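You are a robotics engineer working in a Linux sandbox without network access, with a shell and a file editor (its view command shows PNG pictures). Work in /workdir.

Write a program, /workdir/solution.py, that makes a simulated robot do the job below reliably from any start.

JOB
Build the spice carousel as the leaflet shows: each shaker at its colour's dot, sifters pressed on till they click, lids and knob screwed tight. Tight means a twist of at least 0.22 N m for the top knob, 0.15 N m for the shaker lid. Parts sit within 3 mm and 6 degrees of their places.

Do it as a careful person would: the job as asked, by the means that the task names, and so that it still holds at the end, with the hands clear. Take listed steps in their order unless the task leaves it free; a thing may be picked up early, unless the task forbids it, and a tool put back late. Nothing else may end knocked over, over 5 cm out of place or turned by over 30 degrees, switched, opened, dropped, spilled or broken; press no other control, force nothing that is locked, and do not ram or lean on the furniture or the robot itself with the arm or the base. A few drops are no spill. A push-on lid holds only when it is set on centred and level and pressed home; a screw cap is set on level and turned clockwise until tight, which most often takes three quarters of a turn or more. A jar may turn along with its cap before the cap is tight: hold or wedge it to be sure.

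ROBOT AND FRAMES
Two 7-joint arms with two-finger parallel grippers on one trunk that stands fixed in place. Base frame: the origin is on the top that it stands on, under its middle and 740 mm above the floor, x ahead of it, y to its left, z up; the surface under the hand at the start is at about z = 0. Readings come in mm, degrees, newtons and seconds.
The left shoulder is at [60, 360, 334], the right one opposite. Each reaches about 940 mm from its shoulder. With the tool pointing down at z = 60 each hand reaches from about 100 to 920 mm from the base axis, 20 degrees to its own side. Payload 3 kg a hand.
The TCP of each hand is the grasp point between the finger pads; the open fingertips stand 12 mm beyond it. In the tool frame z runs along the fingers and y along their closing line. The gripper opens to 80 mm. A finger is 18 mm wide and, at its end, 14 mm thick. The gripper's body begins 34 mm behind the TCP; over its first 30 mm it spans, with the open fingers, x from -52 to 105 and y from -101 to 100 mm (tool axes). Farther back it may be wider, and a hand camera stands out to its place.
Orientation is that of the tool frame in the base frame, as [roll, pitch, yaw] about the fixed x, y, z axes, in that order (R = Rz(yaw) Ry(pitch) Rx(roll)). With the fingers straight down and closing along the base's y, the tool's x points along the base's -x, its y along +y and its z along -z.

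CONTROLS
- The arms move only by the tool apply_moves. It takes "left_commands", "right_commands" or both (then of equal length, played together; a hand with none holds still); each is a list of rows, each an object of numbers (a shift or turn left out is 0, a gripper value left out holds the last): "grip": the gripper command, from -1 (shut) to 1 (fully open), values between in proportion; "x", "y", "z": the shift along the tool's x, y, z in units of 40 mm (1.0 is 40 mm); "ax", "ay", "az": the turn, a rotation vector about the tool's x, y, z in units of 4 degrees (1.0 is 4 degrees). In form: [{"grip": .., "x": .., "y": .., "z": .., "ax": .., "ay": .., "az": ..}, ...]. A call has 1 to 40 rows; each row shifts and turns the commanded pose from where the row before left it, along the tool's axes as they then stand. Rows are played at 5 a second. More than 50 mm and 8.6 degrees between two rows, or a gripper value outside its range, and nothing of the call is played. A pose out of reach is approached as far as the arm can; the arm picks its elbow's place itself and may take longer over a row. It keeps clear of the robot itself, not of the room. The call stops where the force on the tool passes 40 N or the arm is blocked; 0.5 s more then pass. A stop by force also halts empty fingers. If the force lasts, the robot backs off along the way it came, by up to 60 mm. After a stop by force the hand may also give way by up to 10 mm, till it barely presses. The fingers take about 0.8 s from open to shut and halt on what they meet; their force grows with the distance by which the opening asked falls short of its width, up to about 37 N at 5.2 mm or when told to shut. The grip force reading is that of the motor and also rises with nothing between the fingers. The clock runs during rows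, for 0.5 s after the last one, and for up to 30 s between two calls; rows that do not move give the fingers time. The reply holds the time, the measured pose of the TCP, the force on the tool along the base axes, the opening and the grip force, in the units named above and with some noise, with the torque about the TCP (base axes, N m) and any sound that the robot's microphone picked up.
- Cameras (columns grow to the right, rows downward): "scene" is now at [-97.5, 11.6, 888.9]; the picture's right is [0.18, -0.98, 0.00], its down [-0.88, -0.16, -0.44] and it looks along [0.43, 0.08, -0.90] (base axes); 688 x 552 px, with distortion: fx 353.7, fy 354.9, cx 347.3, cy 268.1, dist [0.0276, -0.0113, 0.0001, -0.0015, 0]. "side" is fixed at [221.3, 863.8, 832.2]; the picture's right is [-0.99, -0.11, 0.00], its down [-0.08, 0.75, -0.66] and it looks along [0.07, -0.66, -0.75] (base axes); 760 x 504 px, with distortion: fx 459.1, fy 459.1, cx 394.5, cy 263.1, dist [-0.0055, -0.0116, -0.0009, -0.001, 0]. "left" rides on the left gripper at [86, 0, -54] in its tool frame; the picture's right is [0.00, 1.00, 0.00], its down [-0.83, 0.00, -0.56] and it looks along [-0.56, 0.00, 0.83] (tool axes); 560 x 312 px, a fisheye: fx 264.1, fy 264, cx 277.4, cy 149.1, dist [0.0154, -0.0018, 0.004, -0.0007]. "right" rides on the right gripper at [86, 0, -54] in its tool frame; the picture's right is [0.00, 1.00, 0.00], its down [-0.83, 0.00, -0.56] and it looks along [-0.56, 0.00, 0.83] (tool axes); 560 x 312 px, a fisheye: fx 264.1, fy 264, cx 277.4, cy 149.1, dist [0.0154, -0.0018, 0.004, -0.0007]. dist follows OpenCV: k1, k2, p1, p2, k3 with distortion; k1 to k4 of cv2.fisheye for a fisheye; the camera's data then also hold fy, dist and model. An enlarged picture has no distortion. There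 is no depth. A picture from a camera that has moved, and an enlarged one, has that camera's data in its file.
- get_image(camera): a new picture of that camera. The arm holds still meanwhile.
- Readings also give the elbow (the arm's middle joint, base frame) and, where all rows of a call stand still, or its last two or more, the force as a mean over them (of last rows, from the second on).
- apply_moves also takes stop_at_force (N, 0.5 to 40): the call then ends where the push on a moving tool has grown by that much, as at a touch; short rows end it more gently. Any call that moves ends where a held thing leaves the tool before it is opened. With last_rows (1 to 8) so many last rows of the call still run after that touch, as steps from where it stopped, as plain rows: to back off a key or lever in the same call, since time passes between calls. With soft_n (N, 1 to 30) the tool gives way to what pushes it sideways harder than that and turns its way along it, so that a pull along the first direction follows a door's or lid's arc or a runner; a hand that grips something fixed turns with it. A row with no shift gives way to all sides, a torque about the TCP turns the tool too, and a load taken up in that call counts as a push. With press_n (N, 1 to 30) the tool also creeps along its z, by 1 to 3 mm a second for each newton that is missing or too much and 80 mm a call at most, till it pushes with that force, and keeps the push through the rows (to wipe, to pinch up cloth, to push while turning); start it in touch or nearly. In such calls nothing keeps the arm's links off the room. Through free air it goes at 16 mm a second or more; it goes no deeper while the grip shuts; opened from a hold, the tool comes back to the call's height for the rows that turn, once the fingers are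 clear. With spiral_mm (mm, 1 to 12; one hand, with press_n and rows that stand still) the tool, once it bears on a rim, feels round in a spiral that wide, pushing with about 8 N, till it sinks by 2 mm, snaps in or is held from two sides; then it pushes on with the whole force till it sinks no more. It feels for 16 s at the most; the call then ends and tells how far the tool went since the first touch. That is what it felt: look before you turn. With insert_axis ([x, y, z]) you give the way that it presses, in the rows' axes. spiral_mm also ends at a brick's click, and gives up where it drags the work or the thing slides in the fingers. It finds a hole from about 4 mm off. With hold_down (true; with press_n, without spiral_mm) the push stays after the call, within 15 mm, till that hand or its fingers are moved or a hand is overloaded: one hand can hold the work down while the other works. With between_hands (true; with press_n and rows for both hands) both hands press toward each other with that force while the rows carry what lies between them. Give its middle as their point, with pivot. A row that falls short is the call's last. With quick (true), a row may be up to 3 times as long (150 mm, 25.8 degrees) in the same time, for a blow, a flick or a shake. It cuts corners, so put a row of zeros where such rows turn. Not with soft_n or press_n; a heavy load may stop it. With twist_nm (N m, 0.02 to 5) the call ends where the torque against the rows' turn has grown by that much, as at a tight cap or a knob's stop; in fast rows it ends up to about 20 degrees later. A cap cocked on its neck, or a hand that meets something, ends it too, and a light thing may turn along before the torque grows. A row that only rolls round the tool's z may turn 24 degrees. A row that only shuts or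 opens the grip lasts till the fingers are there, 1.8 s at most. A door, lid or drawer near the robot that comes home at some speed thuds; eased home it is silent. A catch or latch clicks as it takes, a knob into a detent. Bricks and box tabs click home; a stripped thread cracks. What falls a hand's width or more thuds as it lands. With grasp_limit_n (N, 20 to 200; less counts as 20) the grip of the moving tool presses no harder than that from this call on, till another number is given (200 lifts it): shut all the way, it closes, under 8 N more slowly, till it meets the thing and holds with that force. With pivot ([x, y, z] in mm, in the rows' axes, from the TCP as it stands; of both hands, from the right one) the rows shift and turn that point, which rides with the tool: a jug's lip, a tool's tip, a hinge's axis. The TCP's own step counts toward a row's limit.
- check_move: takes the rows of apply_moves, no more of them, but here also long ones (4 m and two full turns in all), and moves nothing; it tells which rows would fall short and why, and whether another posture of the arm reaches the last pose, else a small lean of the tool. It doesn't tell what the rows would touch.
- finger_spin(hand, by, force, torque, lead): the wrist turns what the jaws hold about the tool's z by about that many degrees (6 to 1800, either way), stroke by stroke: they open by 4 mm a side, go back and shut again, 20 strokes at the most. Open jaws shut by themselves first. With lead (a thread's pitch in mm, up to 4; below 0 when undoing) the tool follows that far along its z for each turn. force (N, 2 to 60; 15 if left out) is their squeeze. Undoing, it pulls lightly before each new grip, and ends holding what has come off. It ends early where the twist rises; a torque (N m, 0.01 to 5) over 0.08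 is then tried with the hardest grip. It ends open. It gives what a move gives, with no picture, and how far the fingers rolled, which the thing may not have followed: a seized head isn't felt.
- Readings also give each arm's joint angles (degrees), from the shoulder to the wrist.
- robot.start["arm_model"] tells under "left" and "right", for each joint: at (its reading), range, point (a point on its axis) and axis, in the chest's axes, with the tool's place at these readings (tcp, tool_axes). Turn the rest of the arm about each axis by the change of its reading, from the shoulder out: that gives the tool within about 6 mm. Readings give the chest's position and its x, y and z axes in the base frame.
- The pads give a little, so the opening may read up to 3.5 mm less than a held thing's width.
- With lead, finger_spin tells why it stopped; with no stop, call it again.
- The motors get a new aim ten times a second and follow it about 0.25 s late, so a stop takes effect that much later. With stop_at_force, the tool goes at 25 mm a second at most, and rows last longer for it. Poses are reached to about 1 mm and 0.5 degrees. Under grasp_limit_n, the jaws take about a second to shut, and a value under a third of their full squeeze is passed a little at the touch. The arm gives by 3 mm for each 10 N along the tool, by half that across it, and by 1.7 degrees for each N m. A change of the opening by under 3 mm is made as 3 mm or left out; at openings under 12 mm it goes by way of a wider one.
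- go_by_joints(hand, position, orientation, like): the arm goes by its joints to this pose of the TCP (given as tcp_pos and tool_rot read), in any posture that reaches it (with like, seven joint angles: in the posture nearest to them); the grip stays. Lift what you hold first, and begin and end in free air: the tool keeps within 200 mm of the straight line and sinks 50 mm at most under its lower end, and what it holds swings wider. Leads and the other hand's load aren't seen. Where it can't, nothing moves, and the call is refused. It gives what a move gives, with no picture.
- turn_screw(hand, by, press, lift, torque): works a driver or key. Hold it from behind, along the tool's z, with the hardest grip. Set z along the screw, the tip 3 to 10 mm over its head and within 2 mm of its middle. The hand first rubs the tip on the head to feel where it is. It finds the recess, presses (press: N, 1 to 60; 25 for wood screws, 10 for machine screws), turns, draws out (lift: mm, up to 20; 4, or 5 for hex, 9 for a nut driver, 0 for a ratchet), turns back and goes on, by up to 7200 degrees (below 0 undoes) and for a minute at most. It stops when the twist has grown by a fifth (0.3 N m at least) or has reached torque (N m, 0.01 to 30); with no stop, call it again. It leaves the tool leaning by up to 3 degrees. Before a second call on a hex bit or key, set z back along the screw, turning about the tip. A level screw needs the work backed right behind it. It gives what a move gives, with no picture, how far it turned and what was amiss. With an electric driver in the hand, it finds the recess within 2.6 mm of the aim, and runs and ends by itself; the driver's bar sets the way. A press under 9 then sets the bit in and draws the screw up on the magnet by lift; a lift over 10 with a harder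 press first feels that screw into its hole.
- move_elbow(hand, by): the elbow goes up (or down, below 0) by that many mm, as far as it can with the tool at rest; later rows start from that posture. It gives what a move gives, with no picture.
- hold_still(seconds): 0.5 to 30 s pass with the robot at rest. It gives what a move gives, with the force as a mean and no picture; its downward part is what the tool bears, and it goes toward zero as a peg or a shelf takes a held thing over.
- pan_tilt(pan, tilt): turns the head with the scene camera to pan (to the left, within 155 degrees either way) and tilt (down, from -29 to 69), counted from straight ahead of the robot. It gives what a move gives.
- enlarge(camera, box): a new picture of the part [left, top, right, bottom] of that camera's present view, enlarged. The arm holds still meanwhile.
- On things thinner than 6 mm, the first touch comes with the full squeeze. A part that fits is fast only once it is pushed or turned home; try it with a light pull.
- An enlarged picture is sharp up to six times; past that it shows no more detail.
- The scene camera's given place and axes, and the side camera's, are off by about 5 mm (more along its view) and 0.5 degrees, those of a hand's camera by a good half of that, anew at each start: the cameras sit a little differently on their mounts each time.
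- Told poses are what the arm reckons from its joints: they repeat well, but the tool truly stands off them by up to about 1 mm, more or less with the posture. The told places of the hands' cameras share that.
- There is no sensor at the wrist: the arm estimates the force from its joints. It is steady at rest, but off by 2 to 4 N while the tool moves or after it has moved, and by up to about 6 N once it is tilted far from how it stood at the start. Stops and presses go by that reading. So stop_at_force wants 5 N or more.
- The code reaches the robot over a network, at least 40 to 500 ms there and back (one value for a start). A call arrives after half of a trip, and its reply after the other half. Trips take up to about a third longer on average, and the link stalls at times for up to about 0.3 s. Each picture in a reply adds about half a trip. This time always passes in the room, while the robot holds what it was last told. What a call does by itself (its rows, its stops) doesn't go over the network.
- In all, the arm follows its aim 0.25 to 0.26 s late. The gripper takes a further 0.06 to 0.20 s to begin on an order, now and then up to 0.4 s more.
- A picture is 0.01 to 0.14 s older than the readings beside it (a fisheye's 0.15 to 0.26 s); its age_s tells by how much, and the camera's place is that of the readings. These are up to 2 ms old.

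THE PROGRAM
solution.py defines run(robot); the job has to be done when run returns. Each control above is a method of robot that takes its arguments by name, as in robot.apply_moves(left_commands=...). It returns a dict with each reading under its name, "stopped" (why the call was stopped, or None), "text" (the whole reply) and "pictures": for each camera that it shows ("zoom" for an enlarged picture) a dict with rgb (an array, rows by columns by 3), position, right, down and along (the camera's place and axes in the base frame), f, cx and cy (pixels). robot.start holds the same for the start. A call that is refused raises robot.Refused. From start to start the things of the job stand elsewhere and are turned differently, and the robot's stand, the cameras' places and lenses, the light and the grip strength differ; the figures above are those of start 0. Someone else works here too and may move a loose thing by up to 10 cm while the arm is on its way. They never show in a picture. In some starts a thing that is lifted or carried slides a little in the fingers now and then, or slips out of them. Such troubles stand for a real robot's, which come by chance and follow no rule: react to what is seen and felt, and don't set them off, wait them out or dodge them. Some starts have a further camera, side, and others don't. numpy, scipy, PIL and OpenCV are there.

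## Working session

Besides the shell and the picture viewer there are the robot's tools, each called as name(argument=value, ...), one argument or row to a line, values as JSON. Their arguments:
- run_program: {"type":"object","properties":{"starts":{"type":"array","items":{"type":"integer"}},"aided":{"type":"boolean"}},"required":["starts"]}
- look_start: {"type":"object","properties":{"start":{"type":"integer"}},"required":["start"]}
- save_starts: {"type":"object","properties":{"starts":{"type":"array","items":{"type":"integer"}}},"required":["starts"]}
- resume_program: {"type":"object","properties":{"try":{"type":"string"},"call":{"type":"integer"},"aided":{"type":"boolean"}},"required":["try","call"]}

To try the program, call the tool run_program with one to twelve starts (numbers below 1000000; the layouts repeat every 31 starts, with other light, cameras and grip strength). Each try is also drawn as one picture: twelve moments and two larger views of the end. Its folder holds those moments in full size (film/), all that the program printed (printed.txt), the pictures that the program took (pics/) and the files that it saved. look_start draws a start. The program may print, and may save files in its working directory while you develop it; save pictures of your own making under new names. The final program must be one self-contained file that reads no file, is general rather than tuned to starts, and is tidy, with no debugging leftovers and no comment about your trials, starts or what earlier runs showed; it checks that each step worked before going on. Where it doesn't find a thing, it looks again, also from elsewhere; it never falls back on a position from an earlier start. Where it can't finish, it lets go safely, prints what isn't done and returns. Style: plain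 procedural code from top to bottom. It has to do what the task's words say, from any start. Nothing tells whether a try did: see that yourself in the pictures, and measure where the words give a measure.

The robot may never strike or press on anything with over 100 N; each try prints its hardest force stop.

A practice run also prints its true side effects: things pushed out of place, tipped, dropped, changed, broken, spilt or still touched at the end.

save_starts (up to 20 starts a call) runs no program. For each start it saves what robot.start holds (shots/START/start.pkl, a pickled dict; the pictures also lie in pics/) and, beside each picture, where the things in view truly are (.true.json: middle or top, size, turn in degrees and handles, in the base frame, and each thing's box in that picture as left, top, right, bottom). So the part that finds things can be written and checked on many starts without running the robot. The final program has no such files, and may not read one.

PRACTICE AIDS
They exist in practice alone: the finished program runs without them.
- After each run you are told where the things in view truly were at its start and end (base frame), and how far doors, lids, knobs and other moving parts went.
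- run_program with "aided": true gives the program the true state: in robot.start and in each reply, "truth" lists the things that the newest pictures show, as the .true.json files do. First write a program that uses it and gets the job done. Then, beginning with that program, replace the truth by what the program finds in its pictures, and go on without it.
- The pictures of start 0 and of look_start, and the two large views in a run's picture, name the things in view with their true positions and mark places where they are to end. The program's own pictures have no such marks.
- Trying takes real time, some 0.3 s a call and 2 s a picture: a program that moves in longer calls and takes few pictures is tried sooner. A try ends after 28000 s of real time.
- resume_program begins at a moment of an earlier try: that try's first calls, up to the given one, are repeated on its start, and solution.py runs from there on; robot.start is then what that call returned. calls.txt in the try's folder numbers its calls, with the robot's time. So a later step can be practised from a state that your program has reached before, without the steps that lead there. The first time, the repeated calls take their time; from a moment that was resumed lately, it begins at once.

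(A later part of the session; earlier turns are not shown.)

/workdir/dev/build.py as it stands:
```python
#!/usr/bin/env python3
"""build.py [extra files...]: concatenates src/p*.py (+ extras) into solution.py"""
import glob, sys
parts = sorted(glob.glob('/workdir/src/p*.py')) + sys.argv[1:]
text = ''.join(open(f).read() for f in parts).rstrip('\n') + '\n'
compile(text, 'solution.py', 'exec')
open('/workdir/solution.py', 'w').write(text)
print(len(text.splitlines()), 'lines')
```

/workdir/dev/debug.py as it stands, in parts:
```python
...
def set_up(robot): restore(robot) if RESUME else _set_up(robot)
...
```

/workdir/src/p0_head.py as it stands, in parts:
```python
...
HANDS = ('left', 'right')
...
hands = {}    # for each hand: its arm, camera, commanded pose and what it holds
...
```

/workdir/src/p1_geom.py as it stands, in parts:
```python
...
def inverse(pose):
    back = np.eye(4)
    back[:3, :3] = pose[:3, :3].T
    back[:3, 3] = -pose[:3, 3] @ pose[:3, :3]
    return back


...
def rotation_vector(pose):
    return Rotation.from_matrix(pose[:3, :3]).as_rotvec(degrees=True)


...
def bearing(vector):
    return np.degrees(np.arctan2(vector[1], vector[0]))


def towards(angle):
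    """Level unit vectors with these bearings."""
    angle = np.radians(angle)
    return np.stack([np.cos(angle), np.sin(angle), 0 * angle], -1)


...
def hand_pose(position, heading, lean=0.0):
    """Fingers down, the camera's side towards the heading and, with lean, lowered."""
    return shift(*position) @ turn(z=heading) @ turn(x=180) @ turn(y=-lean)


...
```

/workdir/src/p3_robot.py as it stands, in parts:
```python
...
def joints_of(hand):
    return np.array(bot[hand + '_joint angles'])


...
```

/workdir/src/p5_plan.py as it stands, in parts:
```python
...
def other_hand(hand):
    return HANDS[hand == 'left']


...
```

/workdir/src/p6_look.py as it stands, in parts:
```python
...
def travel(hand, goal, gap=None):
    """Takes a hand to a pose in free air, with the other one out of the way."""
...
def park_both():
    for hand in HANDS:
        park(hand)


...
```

run_program(
  starts=[0,1,2,3,5,6,7,8],
)

```text
start 0: the program ran to its end; ended at 1918 s after 1260 calls; force stops 0; side effects: none; picture: runs/018_start0/film.png
truly, at the start (base frame, mm): carousel foot middle [227.0, 332.0, 79.0], turned 83.0 degrees; glide ring middle [164.0, 153.0, 5.0], turned 142.0 degrees; jar rack middle [448.0, 515.0, 31.0], turned -6.0 degrees; handle sleeve middle [317.0, 208.0, 30.0], turned -165.0 degrees; cumin shaker middle [389.0, -247.0, 42.0], turned -124.0 degrees; chilli shaker middle [498.0, 112.0, 42.0], turned -37.0 degrees; garlic shaker middle [517.0, -303.0, 42.0], turned -119.0 degrees; oregano shaker middle [386.0, -86.0, 42.0], turned 131.0 degrees; paprika shaker middle [636.0, -132.0, 42.0], turned -167.0 degrees; top knob middle [431.0, 285.0, 12.0], turned -143.0 degrees; sifter middle [287.0, 149.0, 5.0],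 turned 104.0 degrees; shaker lid middle [331.0, 72.0, 12.0], turned 147.0 degrees; sifter middle [120.0, -2.0, 5.0], turned -167.0 degrees; shaker lid middle [310.0, -28.0, 12.0], turned -169.0 degrees; sifter middle [130.0, -133.0, 5.0], turned -99.0 degrees; shaker lid middle [459.0, -170.0, 12.0], turned 154.0 degrees
truly, at the end (base frame, mm): carousel foot middle [317.0, 140.0, 79.0], turned -138.0 degrees; glide ring middle [316.0, 140.0, 18.0], turned -78.0 degrees; jar rack middle [317.0, 140.0, 54.0], turned 157.0 degrees; handle sleeve middle [317.0, 140.0, 115.0], turned -157.0 degrees; cumin shaker middle [341.0, 201.0, 70.0], turned -21.0 degrees; chilli shaker middle [266.0, 184.0, 70.0], turned -40.0 degrees; garlic shaker middle [261.0, 105.0, 70.0], turned -60.0 degrees; oregano shaker middle [331.0, 75.0, 70.0], turned -168.0 degrees; paprika shaker middle [383.0, 135.0, 70.0], turned -6.0 degrees; top knob middle [317.0, 140.0, 157.0], turned 150.0 degrees; sifter middle [266.0, 184.0, 110.0], turned -26.0 degrees; shaker lid middle [331.0, 75.0, 105.0], turned 18.0 degrees; sifter middle [331.0, 75.0, 110.0], turned 116.0 degrees; shaker lid middle [383.0, 135.0, 105.0], turned 135.0 degrees; sifter middle [341.0, 201.0, 110.0], turned -107.0 degrees; shaker lid middle [261.0, 105.0, 105.0], turned 25.0 degrees
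1217 s: no clear way for the left hand
1234 s: no clear way for the left hand
1246 s: no clear way for the left hand
1264 s: no clear way for the left hand
1276 s: no clear way for the left hand
1294 s: no clear way for the left hand
1856 s: no clear way for the left hand
1867 s: no clear way for the left hand
1878 s: no clear way for the left hand
1888 s: no clear way for the left hand
1898 s: no clear way for the left hand
1908 s: no clear way for the left hand
1918 s: no clear way for the left hand
not done: 1 x lid

start 1: the program ran to its end; ended at 1587 s after 1061 calls; force stops 0; side effects: none; picture: runs/018_start1/film.png
truly, at the start (base frame, mm): carousel foot middle [320.0, 305.0, 79.0], turned 58.0 degrees; glide ring middle [173.0, 214.0, 5.0], turned 180.0 degrees; jar rack middle [327.0, 546.0, 31.0], turned -88.0 degrees; handle sleeve middle [476.0, 176.0, 30.0], turned 143.0 degrees; cumin shaker middle [550.0, -127.0, 42.0], turned 155.0 degrees; chilli shaker middle [430.0, 85.0, 42.0], turned -90.0 degrees; garlic shaker middle [477.0, -190.0, 42.0], turned -112.0 degrees; oregano shaker middle [549.0, 35.0, 42.0], turned 110.0 degrees; paprika shaker middle [443.0, -20.0, 42.0], turned 150.0 degrees; top knob middle [458.0, 299.0, 12.0], turned 167.0 degrees; sifter middle [270.0, 154.0, 5.0], turned 174.0 degrees; shaker lid middle [384.0, 151.0, 12.0], turned 180.0 degrees; sifter middle [125.0, 70.0, 5.0], turned -95.0 degrees; shaker lid middle [331.0, 62.0, 12.0], turned 2.0 degrees; sifter middle [243.0, -60.0, 5.0], turned 67.0 degrees; shaker lid middle [354.0, -5.0, 12.0], turned -66.0 degrees
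truly, at the end (base frame, mm): carousel foot middle [320.0, 161.0, 79.0], turned 57.0 degrees; glide ring middle [319.0, 161.0, 18.0], turned 175.0 degrees; jar rack middle [319.0, 160.0, 54.0], turned -123.0 degrees; handle sleeve middle [320.0, 161.0, 115.0], turned 146.0 degrees; cumin shaker middle [265.0, 196.0, 70.0], turned 146.0 degrees; chilli shaker middle [268.0, 119.0, 70.0], turned -52.0 degrees; garlic shaker middle [342.0, 97.0, 70.0], turned 20.0 degrees; oregano shaker middle [385.0, 163.0, 70.0], turned -88.0 degrees; paprika shaker middle [338.0, 224.0, 70.0], turned -17.0 degrees; top knob middle [320.0, 161.0, 157.0], turned 51.0 degrees; sifter middle [268.0, 119.0, 110.0], turned 71.0 degrees; shaker lid middle [80.0, 159.0, 12.0], turned 180.0 degrees; sifter middle [338.0, 224.0, 110.0], turned 166.0 degrees; shaker lid middle [385.0, 163.0, 105.0], turned 5.0 degrees; sifter middle [385.0, 163.0, 110.0], turned 137.0 degrees; shaker lid middle [338.0, 224.0, 106.0], turned -43.0 degrees
84 s: no part to check the camera on
the sifter has not clicked
1468 s: the right hand has not got where it should
1486 s: the right hand has not got where it should
1505 s: the right hand has not got where it should
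1523 s: the right hand has not got where it should
1542 s: the right hand has not got where it should
1561 s: the right hand has not got where it should
1579 s: the right hand has not got where it should
not done: 3 x lid

start 2: the program ran to its end; ended at 516 s after 296 calls; force stops 0; side effects: none; picture: runs/018_start2/film.png
truly, at the start (base frame, mm): carousel foot middle [158.0, 190.0, 79.0], turned -21.0 degrees; glide ring middle [205.0, 362.0, 5.0], turned 121.0 degrees; jar rack middle [270.0, 583.0, 31.0], turned -159.0 degrees; handle sleeve middle [399.0, 269.0, 30.0], turned 92.0 degrees; cumin shaker middle [397.0, -121.0, 42.0], turned 100.0 degrees; chilli shaker middle [402.0, 180.0, 42.0], turned 177.0 degrees; garlic shaker middle [474.0, -260.0, 42.0], turned -177.0 degrees; oregano shaker middle [430.0, 4.0, 42.0], turned -174.0 degrees; paprika shaker middle [482.0, -124.0, 42.0], turned 81.0 degrees; top knob middle [403.0, 323.0, 12.0], turned -52.0 degrees; sifter middle [169.0, 61.0, 5.0], turned -5.0 degrees; shaker lid middle [371.0, 88.0, 12.0], turned 115.0 degrees; sifter middle [83.0, 36.0, 5.0], turned -87.0 degrees; shaker lid middle [261.0, 37.0, 12.0], turned -120.0 degrees; sifter middle [116.0, -103.0, 5.0], turned 176.0 degrees; shaker lid middle [362.0, -49.0, 12.0], turned -80.0 degrees
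truly, at the end (base frame, mm): carousel foot middle [320.0, 140.0, 79.0], turned -21.0 degrees; glide ring middle [205.0, 362.0, 5.0], turned 121.0 degrees; jar rack middle [270.0, 583.0, 31.0], turned -159.0 degrees; handle sleeve middle [399.0, 269.0, 30.0], turned 92.0 degrees; cumin shaker middle [397.0, -121.0, 42.0], turned 100.0 degrees; chilli shaker middle [561.0, -19.0, 42.0], turned -179.0 degrees; garlic shaker middle [474.0, -260.0, 42.0], turned -177.0 degrees; oregano shaker middle [430.0, 4.0, 42.0], turned -174.0 degrees; paprika shaker middle [482.0, -124.0, 42.0], turned 81.0 degrees; top knob middle [403.0, 323.0, 12.0], turned -52.0 degrees; sifter middle [169.0, 61.0, 5.0], turned -5.0 degrees; shaker lid middle [620.0, -120.0, 12.0], turned 25.0 degrees; sifter middle [83.0, 36.0, 5.0], turned -87.0 degrees; shaker lid middle [235.0, -17.0, 12.0], turned -120.0 degrees; sifter middle [116.0, -103.0, 5.0], turned 176.0 degrees; shaker lid middle [362.0, -49.0, 12.0], turned -80.0 degrees
479 s: no clear way for the right hand
484 s: no clear way for the right hand
489 s: no clear way for the right hand
493 s: no clear way for the right hand
498 s: no clear way for the right hand
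503 s: no clear way for the right hand
507 s: no clear way for the right hand
not done: 1 x ring
not done: 1 x rack
not done: 1 x sleeve
not done: 1 x knob
not done: 5 x shaker
not done: 5 x sifter
not done: 5 x lid

start 3: the program ran to its end; ended at 1588 s after 1121 calls; force stops 0; side effects: none; picture: runs/018_start3/film.png
truly, at the start (base frame, mm): carousel foot middle [356.0, 148.0, 79.0], turned 8.0 degrees; glide ring middle [161.0, 94.0, 5.0], turned -179.0 degrees; jar rack middle [256.0, 505.0, 31.0], turned 12.0 degrees; handle sleeve middle [227.0, 278.0, 30.0], turned 148.0 degrees; cumin shaker middle [488.0, -306.0, 42.0], turned 169.0 degrees; chilli shaker middle [460.0, -15.0, 42.0], turned -90.0 degrees; garlic shaker middle [441.0, -487.0, 42.0], turned 116.0 degrees; oregano shaker middle [476.0, -91.0, 42.0], turned -65.0 degrees; paprika shaker middle [520.0, -181.0, 42.0], turned -104.0 degrees; top knob middle [384.0, 263.0, 12.0], turned 154.0 degrees; sifter middle [249.0, -67.0, 5.0], turned -86.0 degrees; shaker lid middle [317.0, -30.0, 12.0], turned -121.0 degrees; sifter middle [116.0, -12.0, 5.0], turned -148.0 degrees; shaker lid middle [404.0, -162.0, 12.0], turned -97.0 degrees; sifter middle [163.0, -216.0, 5.0], turned 172.0 degrees; shaker lid middle [327.0, -109.0, 12.0], turned -126.0 degrees
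truly, at the end (base frame, mm): carousel foot middle [356.0, 148.0, 79.0], turned 7.0 degrees; glide ring middle [355.0, 147.0, 18.0], turned -178.0 degrees; jar rack middle [356.0, 148.0, 54.0], turned -133.0 degrees; handle sleeve middle [355.0, 148.0, 115.0], turned 141.0 degrees; cumin shaker middle [369.0, 83.0, 70.0], turned -80.0 degrees; chilli shaker middle [298.0, 115.0, 70.0], turned -62.0 degrees; garlic shaker middle [307.0, 192.0, 70.0], turned -43.0 degrees; oregano shaker middle [421.0, 141.0, 70.0], turned 83.0 degrees; paprika shaker middle [382.0, 208.0, 70.0], turned 65.0 degrees; top knob middle [356.0, 148.0, 157.0], turned 136.0 degrees; sifter middle [298.0, 115.0, 110.0], turned 25.0 degrees; shaker lid middle [298.0, 115.0, 105.0], turned 86.0 degrees; sifter middle [421.0, 141.0, 110.0], turned -154.0 degrees; shaker lid middle [382.0, 208.0, 105.0], turned 77.0 degrees; sifter middle [382.0, 208.0, 110.0], turned 117.0 degrees; shaker lid middle [421.0, 141.0, 106.0], turned -22.0 degrees

start 5: the program ran to its end; ended at 386 s after 230 calls; force stops 0; side effects: spice race on the floor; picture: runs/018_start5/film.png
truly, at the start (base frame, mm): carousel foot middle [226.0, 217.0, 79.0], turned -34.0 degrees; glide ring middle [449.0, 303.0, 5.0], turned -94.0 degrees; jar rack middle [208.0, 580.0, 31.0], turned 40.0 degrees; handle sleeve middle [354.0, 178.0, 30.0], turned -62.0 degrees; cumin shaker middle [493.0, -175.0, 42.0], turned -105.0 degrees; chilli shaker middle [392.0, 106.0, 42.0], turned -170.0 degrees; garlic shaker middle [442.0, -301.0, 42.0], turned 162.0 degrees; oregano shaker middle [430.0, 18.0, 42.0], turned 125.0 degrees; paprika shaker middle [429.0, -99.0, 42.0], turned 63.0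 degrees; top knob middle [361.0, 389.0, 12.0], turned -87.0 degrees; sifter middle [174.0, 84.0, 5.0], turned 148.0 degrees; shaker lid middle [300.0, 43.0, 12.0], turned 30.0 degrees; sifter middle [123.0, 8.0, 5.0], turned -74.0 degrees; shaker lid middle [352.0, -59.0, 12.0], turned 81.0 degrees; sifter middle [274.0, -115.0, 5.0], turned -111.0 degrees; shaker lid middle [287.0, -45.0, 12.0], turned -91.0 degrees
truly, at the end (base frame, mm): carousel foot middle [338.0, 199.0, 79.0], turned -32.0 degrees; glide ring middle [327.0, 736.0, 29.0], turned 13.0 degrees; jar rack middle [208.0, 580.0, 31.0], turned 40.0 degrees; handle sleeve middle [460.0, 80.0, 30.0], turned -92.0 degrees; cumin shaker middle [493.0, -175.0, 42.0], turned -105.0 degrees; chilli shaker middle [620.0, -100.0, 42.0], turned -139.0 degrees; garlic shaker middle [442.0, -301.0, 42.0], turned 162.0 degrees; oregano shaker middle [430.0, 18.0, 42.0], turned 125.0 degrees; paprika shaker middle [429.0, -99.0, 42.0], turned 63.0 degrees; top knob middle [361.0, 389.0, 12.0], turned -87.0 degrees; sifter middle [174.0, 84.0, 5.0], turned 148.0 degrees; shaker lid middle [300.0, 43.0, 12.0], turned 30.0 degrees; sifter middle [123.0, 8.0, 5.0], turned -74.0 degrees; shaker lid middle [352.0, -59.0, 12.0], turned 81.0 degrees; sifter middle [274.0, -115.0, 5.0], turned -111.0 degrees; shaker lid middle [287.0, -45.0, 12.0], turned -91.0 degrees
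346 s: the ring does not sit in the fingers as it should
348 s: no free spot for the ring
351 s: no free spot for the ring
354 s: no free spot for the ring
356 s: no free spot for the ring
359 s: no free spot for the ring
362 s: no free spot for the ring
365 s: no free spot for the ring
368 s: no free spot for the ring
370 s: no free spot for the ring
373 s: no free spot for the ring
376 s: no free spot for the ring
379 s: no free spot for the ring
382 s: no free spot for the ring
not done: 1 x ring
not done: 1 x rack
not done: 1 x sleeve
not done: 1 x knob
not done: 5 x shaker
not done: 5 x sifter
not done: 5 x lid

start 6: the program ran to its end; ended at 2149 s after 1188 calls; force stops 0; side effects: none; picture: runs/018_start6/film.png
truly, at the start (base frame, mm): carousel foot middle [344.0, 182.0, 79.0], turned -5.0 degrees; glide ring middle [485.0, 219.0, 5.0], turned -90.0 degrees; jar rack middle [395.0, 552.0, 31.0], turned -137.0 degrees; handle sleeve middle [281.0, 317.0, 30.0], turned -159.0 degrees; cumin shaker middle [419.0, -244.0, 42.0], turned 154.0 degrees; chilli shaker middle [419.0, -44.0, 42.0], turned 152.0 degrees; garlic shaker middle [614.0, -162.0, 42.0], turned 66.0 degrees; oregano shaker middle [513.0, -50.0, 42.0], turned 81.0 degrees; paprika shaker middle [500.0, -229.0, 42.0], turned -28.0 degrees; top knob middle [505.0, 317.0, 12.0], turned -104.0 degrees; sifter middle [347.0, 64.0, 5.0], turned -166.0 degrees; shaker lid middle [438.0, 65.0, 12.0], turned 35.0 degrees; sifter middle [244.0, -66.0, 5.0], turned 165.0 degrees; shaker lid middle [411.0, -121.0, 12.0], turned -109.0 degrees; sifter middle [155.0, -63.0, 5.0], turned -120.0 degrees; shaker lid middle [334.0, -86.0, 12.0], turned -80.0 degrees
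truly, at the end (base frame, mm): carousel foot middle [282.0, 108.0, 79.0], turned -51.0 degrees; glide ring middle [282.0, 108.0, 18.0], turned -135.0 degrees; jar rack middle [282.0, 108.0, 54.0], turned 116.0 degrees; handle sleeve middle [282.0, 108.0, 115.0], turned 155.0 degrees; cumin shaker middle [341.0, 138.0, 70.0], turned 27.0 degrees; chilli shaker middle [272.0, 174.0, 70.0], turned 7.0 degrees; garlic shaker middle [217.0, 119.0, 70.0], turned -12.0 degrees; oregano shaker middle [252.0, 49.0, 70.0], turned 151.0 degrees; paprika shaker middle [328.0, 62.0, 70.0], turned 44.0 degrees; top knob middle [282.0, 108.0, 157.0], turned -167.0 degrees; sifter middle [252.0, 49.0, 110.0], turned 34.0 degrees; shaker lid middle [341.0, 138.0, 106.0], turned -11.0 degrees; sifter middle [328.0, 62.0, 110.0], turned -45.0 degrees; shaker lid middle [328.0, 62.0, 105.0], turned -146.0 degrees; sifter middle [341.0, 138.0, 110.0], turned -154.0 degrees; shaker lid middle [217.0, 119.0, 105.0], turned 38.0 degrees
76 s: the views of the sifter do not agree
1019 s: no clear way for the right hand

start 7: the program ran to its end; ended at 451 s after 285 calls; force stops 0; side effects: none; picture: runs/018_start7/film.png
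truly, at the start (base frame, mm): carousel foot middle [384.0, 213.0, 79.0], turned -13.0 degrees; glide ring middle [252.0, 328.0, 5.0], turned 173.0 degrees; jar rack middle [374.0, 570.0, 31.0], turned 100.0 degrees; handle sleeve middle [505.0, 255.0, 30.0], turned -64.0 degrees; cumin shaker middle [437.0, -153.0, 42.0], turned -93.0 degrees; chilli shaker middle [496.0, 96.0, 42.0], turned -90.0 degrees; garlic shaker middle [351.0, -270.0, 42.0], turned 69.0 degrees; oregano shaker middle [407.0, 77.0, 42.0], turned -104.0 degrees; paprika shaker middle [463.0, -61.0, 42.0], turned -73.0 degrees; top knob middle [460.0, 347.0, 12.0], turned -46.0 degrees; sifter middle [145.0, 142.0, 5.0], turned 148.0 degrees; shaker lid middle [246.0, 177.0, 12.0], turned -105.0 degrees; sifter middle [109.0, 66.0, 5.0], turned 9.0 degrees; shaker lid middle [224.0, 95.0, 12.0], turned -150.0 degrees; sifter middle [232.0, 13.0, 5.0], turned 76.0 degrees; shaker lid middle [354.0, 2.0, 12.0], turned -134.0 degrees
truly, at the end (base frame, mm): carousel foot middle [340.0, 179.0, 79.0], turned -13.0 degrees; glide ring middle [262.0, 331.0, 5.0], turned 174.0 degrees; jar rack middle [374.0, 570.0, 31.0], turned 100.0 degrees; handle sleeve middle [505.0, 255.0, 30.0], turned -64.0 degrees; cumin shaker middle [437.0, -153.0, 42.0], turned -93.0 degrees; chilli shaker middle [496.0, 96.0, 42.0], turned -90.0 degrees; garlic shaker middle [351.0, -270.0, 42.0], turned 69.0 degrees; oregano shaker middle [440.0, 19.0, 42.0], turned -88.0 degrees; paprika shaker middle [463.0, -61.0, 42.0], turned -73.0 degrees; top knob middle [460.0, 347.0, 12.0], turned -46.0 degrees; sifter middle [145.0, 142.0, 5.0], turned 148.0 degrees; shaker lid middle [581.0, -81.0, 12.0], turned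 -125.0 degrees; sifter middle [109.0, 66.0, 5.0], turned 9.0 degrees; shaker lid middle [180.0, 58.0, 12.0], turned 139.0 degrees; sifter middle [232.0, 13.0, 5.0], turned 76.0 degrees; shaker lid middle [354.0, 2.0, 12.0], turned -134.0 degrees
88 s: no part to check the camera on
333 s: the right hand has not got where it should
372 s: the right hand has not got where it should
421 s: no clear way for the right hand
424 s: no free spot for the ring
426 s: no free spot for the ring
428 s: no free spot for the ring
431 s: no free spot for the ring
433 s: no free spot for the ring
436 s: no free spot for the ring
438 s: no free spot for the ring
440 s: no free spot for the ring
443 s: no free spot for the ring
445 s: no free spot for the ring
447 s: no free spot for the ring
not done: 1 x ring
not done: 1 x rack
not done: 1 x sleeve
not done: 1 x knob
not done: 5 x shaker
not done: 5 x sifter
not done: 5 x lid

start 8: the program ran to its end; ended at 1850 s after 1209 calls; force stops 0; side effects: none; picture: runs/018_start8/film.png
truly, at the start (base frame, mm): carousel foot middle [276.0, 276.0, 79.0], turned 172.0 degrees; glide ring middle [428.0, 297.0, 5.0], turned -126.0 degrees; jar rack middle [372.0, 663.0, 31.0], turned 86.0 degrees; handle sleeve middle [407.0, 176.0, 30.0], turned 105.0 degrees; cumin shaker middle [442.0, -136.0, 42.0], turned 97.0 degrees; chilli shaker middle [477.0, 151.0, 42.0], turned 14.0 degrees; garlic shaker middle [484.0, -290.0, 42.0], turned -136.0 degrees; oregano shaker middle [451.0, 33.0, 42.0], turned -59.0 degrees; paprika shaker middle [512.0, -63.0, 42.0], turned -116.0 degrees; top knob middle [377.0, 473.0, 12.0], turned -110.0 degrees; sifter middle [93.0, 111.0, 5.0], turned -59.0 degrees; shaker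 lid middle [157.0, 161.0, 12.0], turned -5.0 degrees; sifter middle [204.0, 57.0, 5.0], turned -130.0 degrees; shaker lid middle [312.0, 113.0, 12.0], turned -60.0 degrees; sifter middle [174.0, -21.0, 5.0], turned -68.0 degrees; shaker lid middle [287.0, -29.0, 12.0], turned -32.0 degrees
truly, at the end (base frame, mm): carousel foot middle [340.0, 161.0, 79.0], turned 171.0 degrees; glide ring middle [341.0, 161.0, 18.0], turned -124.0 degrees; jar rack middle [340.0, 161.0, 54.0], turned 90.0 degrees; handle sleeve middle [340.0, 161.0, 115.0], turned 84.0 degrees; cumin shaker middle [406.0, 161.0, 70.0], turned -91.0 degrees; chilli shaker middle [360.0, 224.0, 70.0], turned 161.0 degrees; garlic shaker middle [287.0, 200.0, 70.0], turned -127.0 degrees; oregano shaker middle [286.0, 123.0, 70.0], turned -55.0 degrees; paprika shaker middle [361.0, 98.0, 70.0], turned -72.0 degrees; top knob middle [340.0, 161.0, 157.0], turned -120.0 degrees; sifter middle [406.0, 161.0, 110.0], turned -121.0 degrees; shaker lid middle [286.0, 123.0, 105.0], turned -138.0 degrees; sifter middle [286.0, 123.0, 110.0], turned -123.0 degrees; shaker lid middle [406.0, 161.0, 105.0], turned -138.0 degrees; sifter middle [361.0, 98.0, 110.0], turned -59.0 degrees; shaker lid middle [361.0, 98.0, 106.0], turned -122.0 degrees
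```

```bash
cd /workdir; dev/ev 018 150 6; echo; grep -a -B12 -m1 "no clear way" runs/018_start0/log.txt | cut -c1-190 | tail -6; echo; grep -a -B9 -m1 "has not got" runs/018_start1/log.txt | cut -c1-260; echo;  grep -a -B4 -m1 "no clear way" runs/018_start2/log.txt | cut -c1-190
```

```text
== 018_start0 1917.8 c1253  END cpu 201 [('f
 355.4 c237   swing_to odd (250.0 313.8 191.4 h-40.0 l25.0) [ 62.  32.   9.  98.  27.  45. -88.]
1113.1 c732   swing_to odd (167.7 -127.7 268.8 h188.1 l-25.0) [ 46.  -1.  24. 129.  29.  60.  62.]
1151.6 c765   press_home -> False (336.3 206.5 124.4 h35.6 l13.8) F[-0.3, 0.5, 4.0] M[0.02, -0.19, -0.3] gap 34.5
1217.0 c817    !! travel Setback('no clear way for the left hand')
1233.6 c826    !! travel Setback('no clear way for the left hand')
1245.6 c831    !! travel Setback('no clear way for the left hand')
== 018_start1 1586.6 c1047  END cpu 149 [('f
  84.2 c58   !! calibrate Setback('no part to check the camera on')
 294.0 c207   swing_to odd (319.7 304.7 198.0 h250.0 l-0.0) [ 57.  38.  15.  84. -11.  60.   4.]
 294.0 c207   swing_to odd (319.7 304.7 198.0 h250.0 l-0.0) [ 57.  38.  15.  84. -11.  60.   4.]
 294.0 c207   swing_to odd (319.7 304.7 198.0 h250.0 l-0.0) [ 57.  38.  15.  84. -11.  60.   4.]
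 908.3 c571   press_home -> False (336.1 226.2 119.0 h35.2 l11.7) F[-0.6, 1.1, 8.2] M[0.2, -0.28, 0.19] gap 35.1
 922.5 c585   press_home -> False (331.2 222.3 133.1 h34.9 l11.7) F[-2.3, -5.7, 17.0] M[-0.07, 0.09, -0.05] gap 0.0
== 018_start2  516.3 c296  END cpu 104 [('fo
 228.4 c135  swing_to odd (472.5 146.8 268.4 h209.8 l-25.1) [ 38.  -1. -18. 128.  20.  70.  40.]
 479.0 c281    !! travel Setback('no clear way for the right hand')
 483.9 c283    !! travel Setback('no clear way for the right hand')
 488.7 c285    !! travel Setback('no clear way for the right hand')
 493.4 c287    !! travel Setback('no clear way for the right hand')
 498.2 c289    !! travel Setback('no clear way for the right hand')
== 018_start3 1587.6 c1112  END cpu 115 [('f
 137.9 c104  swing_to odd (352.0 278.2 268.8 h-27.7 l-25.0) [ 68.  33.   4.  81. -29.  72. -70.]
 137.9 c104  swing_to odd (352.0 278.2 268.8 h-27.7 l-25.0) [ 68.  33.   4.  81. -29.  72. -70.]
 260.4 c195    swing_to odd (234.2 264.4 122.5 h-60.0 l12.0) [ 66.  30.   8. 112.  10.  30. -56.]
 260.4 c195    swing_to odd (234.2 264.4 122.5 h-60.0 l12.0) [ 66.  30.   8. 112.  10.  30. -56.]
 658.8 c435   swing_to odd (478.3 -480.4 268.8 h191.4 l-25.0) [  6.  -2. -18. 128. -10.  77. -19.]
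 741.9 c496   press_home -> False (297.0 114.5 122.8 h208.9 l14.3) F[1.0, -1.1, 0.7] M[0.06, 0.01, 0.27] gap 35.0
== 018_start5  386.1 c230  END cpu 72 [('foo
 346.5 c215    !! bring Setback('the ring does not sit in the fingers as it should')
 348.3 c216   !! recover Setback('no free spot for the ring')
 350.9 c217   !! recover Setback('no free spot for the ring')
 353.5 c218   !! recover Setback('no free spot for the ring')
 356.5 c219   !! recover Setback('no free spot for the ring')
 359.1 c220   !! recover Setback('no free spot for the ring')
== 018_start6 2148.4 c1185  END cpu 125 [('f
  76.4 c46   !! calibrate Setback('the views of the sifter do not agree')
 402.8 c237    swing_to odd (280.7 317.5 124.0 h230.0 l-0.0) [ 35.  57.  51.  84. -48.  62.  46.]
 402.8 c237    swing_to odd (280.7 317.5 124.0 h230.0 l-0.0) [ 35.  57.  51.  84. -48.  62.  46.]
 415.4 c246    swing_to odd (323.6 355.8 188.2 h230.8 l-0.0) [ 39.  63.  56.  63. -49.  76.  38.]
1018.9 c540    !! travel Setback('no clear way for the right hand')
1096.2 c590   press_home -> False (265.7 54.3 123.1 h-64.0 l11.8) F[0.1, -0.7, 2.3] M[0.04, 0.11, -0.02] gap 35.1
== 018_start7  451.1 c270  END cpu 82 [('foo
  87.6 c55   !! calibrate Setback('no part to check the camera on')
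 329.9 c207    swing_to odd (263.4 339.0 118.7 h220.0 l-12.0) [ 35.  74.  67.  66. -56.  84.  54.]
 329.9 c207    swing_to odd (263.4 339.0 118.7 h220.0 l-12.0) [ 35.  74.  67.  66. -56.  84.  54.]
 329.9 c207    swing_to odd (263.4 339.0 118.7 h220.0 l-12.0) [ 35.  74.  67.  66. -56.  84.  54.]
 329.9 c207    swing_to odd (263.4 339.0 118.7 h220.0 l-12.0) [ 35.  74.  67.  66. -56.  84.  54.]
 333.4 c209    !! travel Setback('the right hand has not got where it should')
== 018_start8 1850.2 c1206  END cpu 133 [('f
1021.4 c646   press_home -> False (405.6 162.4 122.7 h41.3 l11.6) F[1.3, 0.7, 7.9] M[0.02, -0.11, 0.21] gap 34.8
1095.1 c698   swing_to odd (256.8 -174.6 268.8 h242.5 l-25.0) [ 50.   3.  17. 130.  33.  35. 104.]
1135.6 c717    swing_to odd (286.2 201.1 200.9 h203.1 l28.0) [ 70.  14.  -1. 125. -46.  28.  85.]

1208.8 c813  fit_next =========== sifter
1217.0 c817   take_in -> e172 lid(284,-394) lid(311,-185) sifter(194,-301) | 6 loose
1217.0 c817   open_seats -> 1
1217.0 c817   plan_carry -> sifter [ 194.4 -300.9    0.1] ('left', '(194.4 -300.9 15.0 h20.0 l12.0)', '(270.1 96.9 104.8 y-137.8 t0.0)')
1217.0 c817   take left sifter
1217.0 c817    !! travel Setback('no clear way for the left hand')

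1445.9 c966  fit_next =========== lid
1456.9 c972   take_in -> e189 lid(78,160) | 3 loose
1456.9 c972   open_seats -> 3
1456.9 c972   plan_carry -> lid [ 78.4 159.7   0.8] ('right', '(78.4 159.7 22.0 h240.0 l12.0)', '(268.2 119.0 94.2 y-141.1 t0.0)')
1456.9 c972   take right lid
1464.7 c976    swing_to odd (71.1 147.1 320.0 h240.0 l12.0) [ 88. -11.   2. 136.  -8.  45.  35.]
1464.7 c976    swing_to odd (71.1 147.1 320.0 h240.0 l12.0) [ 88. -11.   2. 136.  -8.  45.  35.]
1467.1 c977      .  ["right hand out of reach, approached as far as the arm can: row 2 (row 2: the arm would meet the robot's body; short by 11.0 mm and 0.0 degrees)"] (71.3 147.0 239.8 h240.1 l11.9) F [-0.8, -0.2, 1.0] M [0.19, -0.11, -0.2] gap 55.9
1467.9 c978      .  ["right hand out of reach, approached as far as the arm can: row 1 (row 1: the arm would meet the robot's body; short by 37.0 mm and 0.0 degrees)"] (71.3 147.1 239.9 h240.1 l12.0) F [-0.7, -0.3, 0.9] M [0.2, -0.08, -0.19] gap 55.9
1467.9 c978    !! travel Setback('the right hand has not got where it should')

 479.0 c281   take_in -> e074 rack(269,582) ring(205,362) sleeve(398,269) | 21 loose
 479.0 c281   open_seats -> 1
 479.0 c281   plan_carry -> ring [204.6 362.1   0.5] ('right', '(204.6 362.1 16.2 h-30.0 l25.0)', '(320.3 139.1 14.3 y0.0 t0.0)')
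 479.0 c281   take right ring
 479.0 c281    !! travel Setback('no clear way for the right hand')
```

```bash
cd /workdir && grep -a -B12 -A3 -m1 "does not sit in" runs/018_start5/log.txt | cut -c1-200; echo; awk '$1>300 && $1<425' runs/018_start7/log.txt | cut -c1-230 | head -40
```

```text
 311.6 c200    fit_in_hand -> e053 ring reach 2 shift [-1.5  0.  -1.1] turn [ 0.  -0.3  0. ] w 0.79
 313.8 c201   take -> (447.9 302.7 83.6 h199.8 l0.2) F[0.4, 0.3, -0.7] M[0.07, 0.06, -0.14] gap 50.0
 313.8 c201   bring right
 318.8 c205    fit_in_hand -> e054 ring reach 2 shift [0.1 0.1 0.1] turn [ 0.   0.1 -0. ] w 0.66
 318.8 c205    fit_in_hand -> e055 ring reach 12 shift [0.1 0.1 0.1] turn [ 0.   0.1 -0. ] w 0.66
 318.8 c206    locate -> e056 foot (341.5 201.0 -1.9 y0.0 t0.0) was (340.9 200.1 0.0 y0.0 t0.0) w 0.73
 321.4 c208    fit_in_hand -> e057 ring reach 2 shift [-0.  -0.1 -0.1] turn [ 0. -0.  0.] w 0.70
 324.9 c210      . row 5 (right hand): touch  (341.5 201.6 168.9 h199.8 l-0.0) F [0.4, -1.3, 0.3] M [0.1, -0.01, -0.06] gap 49.0
 342.6 c211      .  ['the right tool went since the first touch: [-1.7, -1.1, -13.4]'] (338.0 200.1 149.0 h200.3 l0.9) F [-5.4, -2.1, 9.7] M [0.08, -0.03, 0.01] gap 49.0
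 343.8 c212      . row 1 (right hand): touch  (338.0 200.1 148.9 h200.1 l0.9) F [-2.6, 0.8, 1.1] M [0.05, 0.07, 0.0] gap 49.0
 346.5 c215    fit_in_hand -> e058 ring reach 2 shift [ 2.2 -0.   0.8] turn [-0.   0.4 -0. ] w 0.23
 346.5 c215    fit_in_hand -> e059 ring reach 12 shift [0.6 0.3 0.2] turn [-0.  14.1  0. ] w 0.34
 346.5 c215    !! bring Setback('the ring does not sit in the fingers as it should')
 346.5 c215  recover 
 348.3 c216   !! recover Setback('no free spot for the ring')
 348.3 c216  recover 

 311.5 c199   take_in -> e056 ring(252,330) sleeve(507,256) sifter(147,144) knob(460,348) | 20 loose
 311.5 c199   open_seats -> 1
 311.5 c199   plan_carry -> ring [252.3 329.6   0.9] ('right', '(252.3 329.6 15.0 h220.0 l-12.0)', '(339.8 179.4 14.3 y0.0 t0.0)')
 311.5 c199   take right ring
 329.9 c207      .  ['right hand out of reach, approached as far as the arm can: row 2 (row 2: the arm would meet the other arm; short by 21.0 mm and 1.0 degrees)'] (279.6 328.5 127.0 h219.2 l-11.6) F [0.6, -1.4, -0.2] M [0.46, 0.
 329.9 c207    swing_to odd (263.4 339.0 118.7 h220.0 l-12.0) [ 35.  74.  67.  66. -56.  84.  54.]
 329.9 c207    swing_to odd (263.4 339.0 118.7 h220.0 l-12.0) [ 35.  74.  67.  66. -56.  84.  54.]
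 329.9 c207    swing_to odd (263.4 339.0 118.7 h220.0 l-12.0) [ 35.  74.  67.  66. -56.  84.  54.]
 329.9 c207    swing_to odd (263.4 339.0 118.7 h220.0 l-12.0) [ 35.  74.  67.  66. -56.  84.  54.]
 332.4 c208      .  ['right hand out of reach, approached as far as the arm can: row 1 (row 1: the arm would meet the other arm; short by 12.0 mm and 0.0 degrees)'] (267.4 336.7 94.5 h219.7 l-12.2) F [0.3, -1.9, -0.6] M [0.16, -0.
 333.4 c209      .  ['right hand out of reach, approached as far as the arm can: row 1 (row 1: the arm would meet the other arm; short by 12.0 mm and 0.0 degrees)'] (267.3 336.7 94.6 h219.7 l-12.2) F [0.3, -2.0, -0.6] M [0.16, -0.
 333.4 c209    !! travel Setback('the right hand has not got where it should')
 333.4 c209  recover 
 335.4 c211     .  ['right hand out of reach, approached as far as the arm can: row 1 (row 1: the arm would meet the other arm; short by 17.0 mm and 0.0 degrees)'] (267.3 336.7 94.5 h219.7 l-12.2) F [0.4, -1.9, -0.6] M [0.17, -0.0
 335.4 c211  fit_next =========== ring
 337.1 c212     .  ['right hand out of reach, approached as far as the arm can: row 1 (row 1: the arm would meet the other arm; short by 32.0 mm and 0.0 degrees)'] (267.3 336.7 94.5 h219.7 l-12.2) F [0.3, -1.9, -0.6] M [0.16, -0.0
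 351.4 c220   take_in -> e057 ring(252,329) sifter(147,144) knob(460,348) | 20 loose
 351.4 c220   open_seats -> 1
 351.4 c220   plan_carry -> ring [252.5 329.4   0.9] ('right', '(252.5 329.4 15.0 h220.0 l-12.0)', '(339.8 179.4 14.3 y0.0 t0.0)')
 351.4 c220   take right ring
 369.2 c228      .  ['right hand out of reach, approached as far as the arm can: row 2 (row 2: the arm would meet the other arm; short by 21.0 mm and 1.0 degrees)'] (279.4 328.8 126.7 h219.3 l-11.9) F [-0.1, -1.3, -0.2] M [0.35, -
 369.2 c228    swing_to odd (263.6 338.7 118.7 h220.0 l-12.0) [ 35.  74.  68.  66. -56.  84.  54.]
 369.2 c228    swing_to odd (263.6 338.7 118.7 h220.0 l-12.0) [ 35.  74.  68.  66. -56.  84.  54.]
 369.2 c228    swing_to odd (263.6 338.7 118.7 h220.0 l-12.0) [ 35.  74.  68.  66. -56.  84.  54.]
 369.2 c228    swing_to odd (263.6 338.7 118.7 h220.0 l-12.0) [ 35.  74.  68.  66. -56.  84.  54.]
 371.3 c229      .  ['right hand out of reach, approached as far as the arm can: row 1 (row 1: the arm would meet the other arm; short by 12.0 mm and 0.0 degrees)'] (267.4 336.4 94.6 h219.7 l-12.0) F [1.5, -0.7, -0.5] M [0.3, 0.15
 372.3 c230      .  ['right hand out of reach, approached as far as the arm can: row 1 (row 1: the arm would meet the other arm; short by 12.0 mm and 0.0 degrees)'] (267.4 336.4 94.6 h219.7 l-12.0) F [1.6, -0.7, -0.5] M [0.3, 0.16
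 372.3 c230    !! travel Setback('the right hand has not got where it should')
 372.3 c230  recover 
 374.4 c232     .  ['right hand out of reach, approached as far as the arm can: row 1 (row 1: the arm would meet the other arm; short by 17.0 mm and 0.0 degrees)'] (267.4 336.4 94.6 h219.7 l-12.0) F [1.6, -0.7, -0.5] M [0.29, 0.16
 374.4 c232  fit_next =========== ring
 376.1 c233     .  ['right hand out of reach, approached as far as the arm can: row 1 (row 1: the arm would meet the other arm; short by 32.0 mm and 0.0 degrees)'] (267.4 336.4 94.6 h219.7 l-12.0) F [1.6, -0.6, -0.4] M [0.29, 0.17
 390.5 c241   take_in -> e058 ring(252,330) sleeve(507,256) sifter(147,144) knob(460,348) | 20 loose
 390.5 c241   open_seats -> 1
 390.5 c241   plan_carry -> ring [252.5 329.5   0.9] ('right', '(252.5 329.5 15.0 h220.0 l-12.0)', '(339.8 179.4 14.3 y0.0 t0.0)')
 390.5 c241   take right ring
 409.5 c249      .  ['right hand out of reach, approached as far as the arm can: row 2 (row 2: the arm would meet the other arm; short by 21.0 mm and 1.0 degrees)'] (279.4 328.8 126.8 h218.9 l-11.5) F [-1.2, -0.6, 0.5] M [0.24, -0
 409.5 c249    swing_to odd (263.6 338.9 118.7 h220.0 l-12.0) [ 34.  74.  68.  66. -56.  84.  54.]
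 409.5 c249    swing_to odd (263.6 338.9 118.7 h220.0 l-12.0) [ 34.  74.  68.  66. -56.  84.  54.]
 409.5 c249    swing_to odd (263.6 338.9 118.7 h220.0 l-12.0) [ 34.  74.  68.  66. -56.  84.  54.]
```

```bash
cd /workdir && cat > dev/probe1.py <<'EOF'

import pickle, re
def long_rows(start, poses):
    rows = []
    for goal in poses:
        step = inverse(start) @ goal
        rows.append(dict(zip(('x', 'y', 'z', 'ax', 'ay', 'az'), np.r_[step[:3, 3] / 40, rotation_vector(step) / 4].tolist())))
        start = goal
    return rows
def run(robot):
    set_up(robot); park_both(); out = []
    for hand in HANDS:
        sg = 1 if hand == 'left' else -1
        other = hands[other_hand(hand)]['shoulder'] * [1, 1, 0]; own = hands[hand]['shoulder'] * [1, 1, 0]
        for name, centre, dirs, r0 in (('mast', np.zeros(3), (0, 45 * sg, -45 * sg, -75 * sg), 300), ('other', other, (20 * sg, 60 * sg), 330), ('own', own, (-20 * sg,), 420)):
            for d in dirs:
                A = centre + r0 * towards(d)
                if name == 'mast' and abs(d) > 40 and d * sg > 0: A = np.array([380., 100 * sg, 0])
                sw = bearing(A - own); mid = sw + 180 + np.sign(hands[hand]['axes'][6, 2]) * hands[hand]['limits'][6].mean()
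                travel(hand, hand_pose([A[0], A[1], 260], mid))
                J0 = joints_of(hand)
                for z in (20, 130, 260):
                    for roll in (-135, -90, -45, 0, 45, 90, 135):
                        for lean in ((0,) if z > 20 and name != 'own' else (0, -30, 25)):
                            P = [hand_pose([A[0], A[1], 260], mid + roll / 2), hand_pose([A[0], A[1], z], mid + roll, lean), hand_pose([centre[0], centre[1], z], mid + roll, lean)]
                            if name == 'mast' and abs(d) > 40 and d * sg > 0:
                                P[2] = hand_pose([0, 100 * sg, z], mid + roll, lean)
                            try: t = robot.check_move(**{hand + '_commands': long_rows(hands[hand]['aim'], P)})['text']
                            except robot.Refused as e: t = 'REF ' + str(e)
                            out.append(dict(hand=hand, name=name, d=d, z=z, roll=roll, lean=lean, P=P, text=t, J0=J0, Jo=joints_of(other_hand(hand))))
    pickle.dump((out, hands), open('probe.pkl', 'wb'))
    for o in out[:3] + out[200:202]: print(o['name'], o['text'][:400])
EOF
python3 dev/build.py dev/probe1.py
```

```text
1728 lines
```

run_program(
  starts=[6],
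)

```text
start 6: the program crashed; ended at 74 s after 126 calls; force stops 0; side effects: none; picture: runs/019_start6/film.png
truly, at the start (base frame, mm): carousel foot middle [344.0, 182.0, 79.0], turned -5.0 degrees; glide ring middle [485.0, 219.0, 5.0], turned -90.0 degrees; jar rack middle [395.0, 552.0, 31.0], turned -137.0 degrees; handle sleeve middle [281.0, 317.0, 30.0], turned -159.0 degrees; cumin shaker middle [419.0, -244.0, 42.0], turned 154.0 degrees; chilli shaker middle [419.0, -44.0, 42.0], turned 152.0 degrees; garlic shaker middle [614.0, -162.0, 42.0], turned 66.0 degrees; oregano shaker middle [513.0, -50.0, 42.0], turned 81.0 degrees; paprika shaker middle [500.0, -229.0, 42.0], turned -28.0 degrees; top knob middle [505.0, 317.0, 12.0], turned -104.0 degrees; sifter middle [347.0, 64.0, 5.0], turned -166.0 degrees; shaker lid middle [438.0, 65.0, 12.0], turned 35.0 degrees; sifter middle [244.0, -66.0, 5.0], turned 165.0 degrees; shaker lid middle [411.0, -121.0, 12.0], turned -109.0 degrees; sifter middle [155.0, -63.0, 5.0], turned -120.0 degrees; shaker lid middle [334.0, -86.0, 12.0], turned -80.0 degrees
truly, at the end (base frame, mm): carousel foot middle [344.0, 182.0, 79.0], turned -5.0 degrees; glide ring middle [485.0, 219.0, 5.0], turned -90.0 degrees; jar rack middle [395.0, 552.0, 31.0], turned -137.0 degrees; handle sleeve middle [281.0, 317.0, 30.0], turned -159.0 degrees; cumin shaker middle [419.0, -244.0, 42.0], turned 154.0 degrees; chilli shaker middle [419.0, -44.0, 42.0], turned 152.0 degrees; garlic shaker middle [614.0, -162.0, 42.0], turned 66.0 degrees; oregano shaker middle [513.0, -50.0, 42.0], turned 81.0 degrees; paprika shaker middle [500.0, -229.0, 42.0], turned -28.0 degrees; top knob middle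 [505.0, 317.0, 12.0], turned -104.0 degrees; sifter middle [347.0, 64.0, 5.0], turned -166.0 degrees; shaker lid middle [438.0, 65.0, 12.0], turned 35.0 degrees; sifter middle [244.0, -66.0, 5.0], turned 165.0 degrees; shaker lid middle [411.0, -121.0, 12.0], turned -109.0 degrees; sifter middle [155.0, -63.0, 5.0], turned -120.0 degrees; shaker lid middle [334.0, -86.0, 12.0], turned -80.0 degrees
Traceback (most recent call last):
  File "solution.py", line 1716, in run
    travel(hand, hand_pose([A[0], A[1], 260], mid))
    ~~~~~~^^^^^^^^^^^^^^^^^^^^^^^^^^^^^^^^^^^^^^^^^
  File "solution.py", line 1131, in travel
    raise Setback('the %s hand has not got where it should' % hand)
<run_path>.Setback: the left hand has not got where it should
```

```bash
cd /workdir && python3 - <<'EOF'
s=open('dev/probe1.py').read()
s=s.replace("(0, 45 * sg, -45 * sg, -75 * sg), 300)","(0, 45 * sg, -30 * sg), 300)")
s=s.replace("                travel(hand, hand_pose([A[0], A[1], 260], mid))\n","""                try: travel(hand, hand_pose([A[0], A[1], 260], mid))
                except Setback as e: print(hand, name, d, e); continue
""")
s=s.replace("(20 * sg, 60 * sg), 330)","(25 * sg, 60 * sg), 330)")
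open('dev/probe1.py','w').write(s)
EOF
python3 dev/build.py dev/probe1.py
```

```text
1729 lines
```

run_program(
  starts=[6],
)

```text
start 6: the program ran to its end; ended at 258 s after 515 calls; force stops 0; side effects: none; picture: runs/020_start6/film.png
truly, at the start (base frame, mm): carousel foot middle [344.0, 182.0, 79.0], turned -5.0 degrees; glide ring middle [485.0, 219.0, 5.0], turned -90.0 degrees; jar rack middle [395.0, 552.0, 31.0], turned -137.0 degrees; handle sleeve middle [281.0, 317.0, 30.0], turned -159.0 degrees; cumin shaker middle [419.0, -244.0, 42.0], turned 154.0 degrees; chilli shaker middle [419.0, -44.0, 42.0], turned 152.0 degrees; garlic shaker middle [614.0, -162.0, 42.0], turned 66.0 degrees; oregano shaker middle [513.0, -50.0, 42.0], turned 81.0 degrees; paprika shaker middle [500.0, -229.0, 42.0], turned -28.0 degrees; top knob middle [505.0, 317.0, 12.0], turned -104.0 degrees; sifter middle [347.0, 64.0, 5.0], turned -166.0 degrees; shaker lid middle [438.0, 65.0, 12.0], turned 35.0 degrees; sifter middle [244.0, -66.0, 5.0], turned 165.0 degrees; shaker lid middle [411.0, -121.0, 12.0], turned -109.0 degrees; sifter middle [155.0, -63.0, 5.0], turned -120.0 degrees; shaker lid middle [334.0, -86.0, 12.0], turned -80.0 degrees
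truly, at the end (base frame, mm): carousel foot middle [344.0, 182.0, 79.0], turned -5.0 degrees; glide ring middle [485.0, 219.0, 5.0], turned -90.0 degrees; jar rack middle [395.0, 552.0, 31.0], turned -137.0 degrees; handle sleeve middle [281.0, 317.0, 30.0], turned -159.0 degrees; cumin shaker middle [419.0, -244.0, 42.0], turned 154.0 degrees; chilli shaker middle [419.0, -44.0, 42.0], turned 152.0 degrees; garlic shaker middle [614.0, -162.0, 42.0], turned 66.0 degrees; oregano shaker middle [513.0, -50.0, 42.0], turned 81.0 degrees; paprika shaker middle [500.0, -229.0, 42.0], turned -28.0 degrees; top knob middle [505.0, 317.0, 12.0], turned -104.0 degrees; sifter middle [347.0, 64.0, 5.0], turned -166.0 degrees; shaker lid middle [438.0, 65.0, 12.0], turned 35.0 degrees; sifter middle [244.0, -66.0, 5.0], turned 165.0 degrees; shaker lid middle [411.0, -121.0, 12.0], turned -109.0 degrees; sifter middle [155.0, -63.0, 5.0], turned -120.0 degrees; shaker lid middle [334.0, -86.0, 12.0], turned -80.0 degrees
mast left hand would fall short: row 3 (row 3: the arm would meet the robot's body; short by 108.0 mm and 0.0 degrees; no clear posture reaches the last pose from here)
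mast left hand would fall short: row 3 (row 3: the arm would meet the robot's body; short by 148.0 mm and 0.0 degrees; no clear posture reaches the last pose from here)
mast left hand would fall short: row 3 (row 3: the arm would meet the robot's body; short by 97.0 mm and 0.0 degrees; no clear posture reaches the last pose from here)
own left hand would fall short: row 3 (row 3: the arm would meet the robot's body; short by 260.0 mm and 0.0 degrees; no clear posture reaches the last pose from here)
own left hand would fall short: row 3 (row 3: the arm would meet the robot's body; short by 191.0 mm and 0.0 degrees; no clear posture reaches the last pose from here)
```

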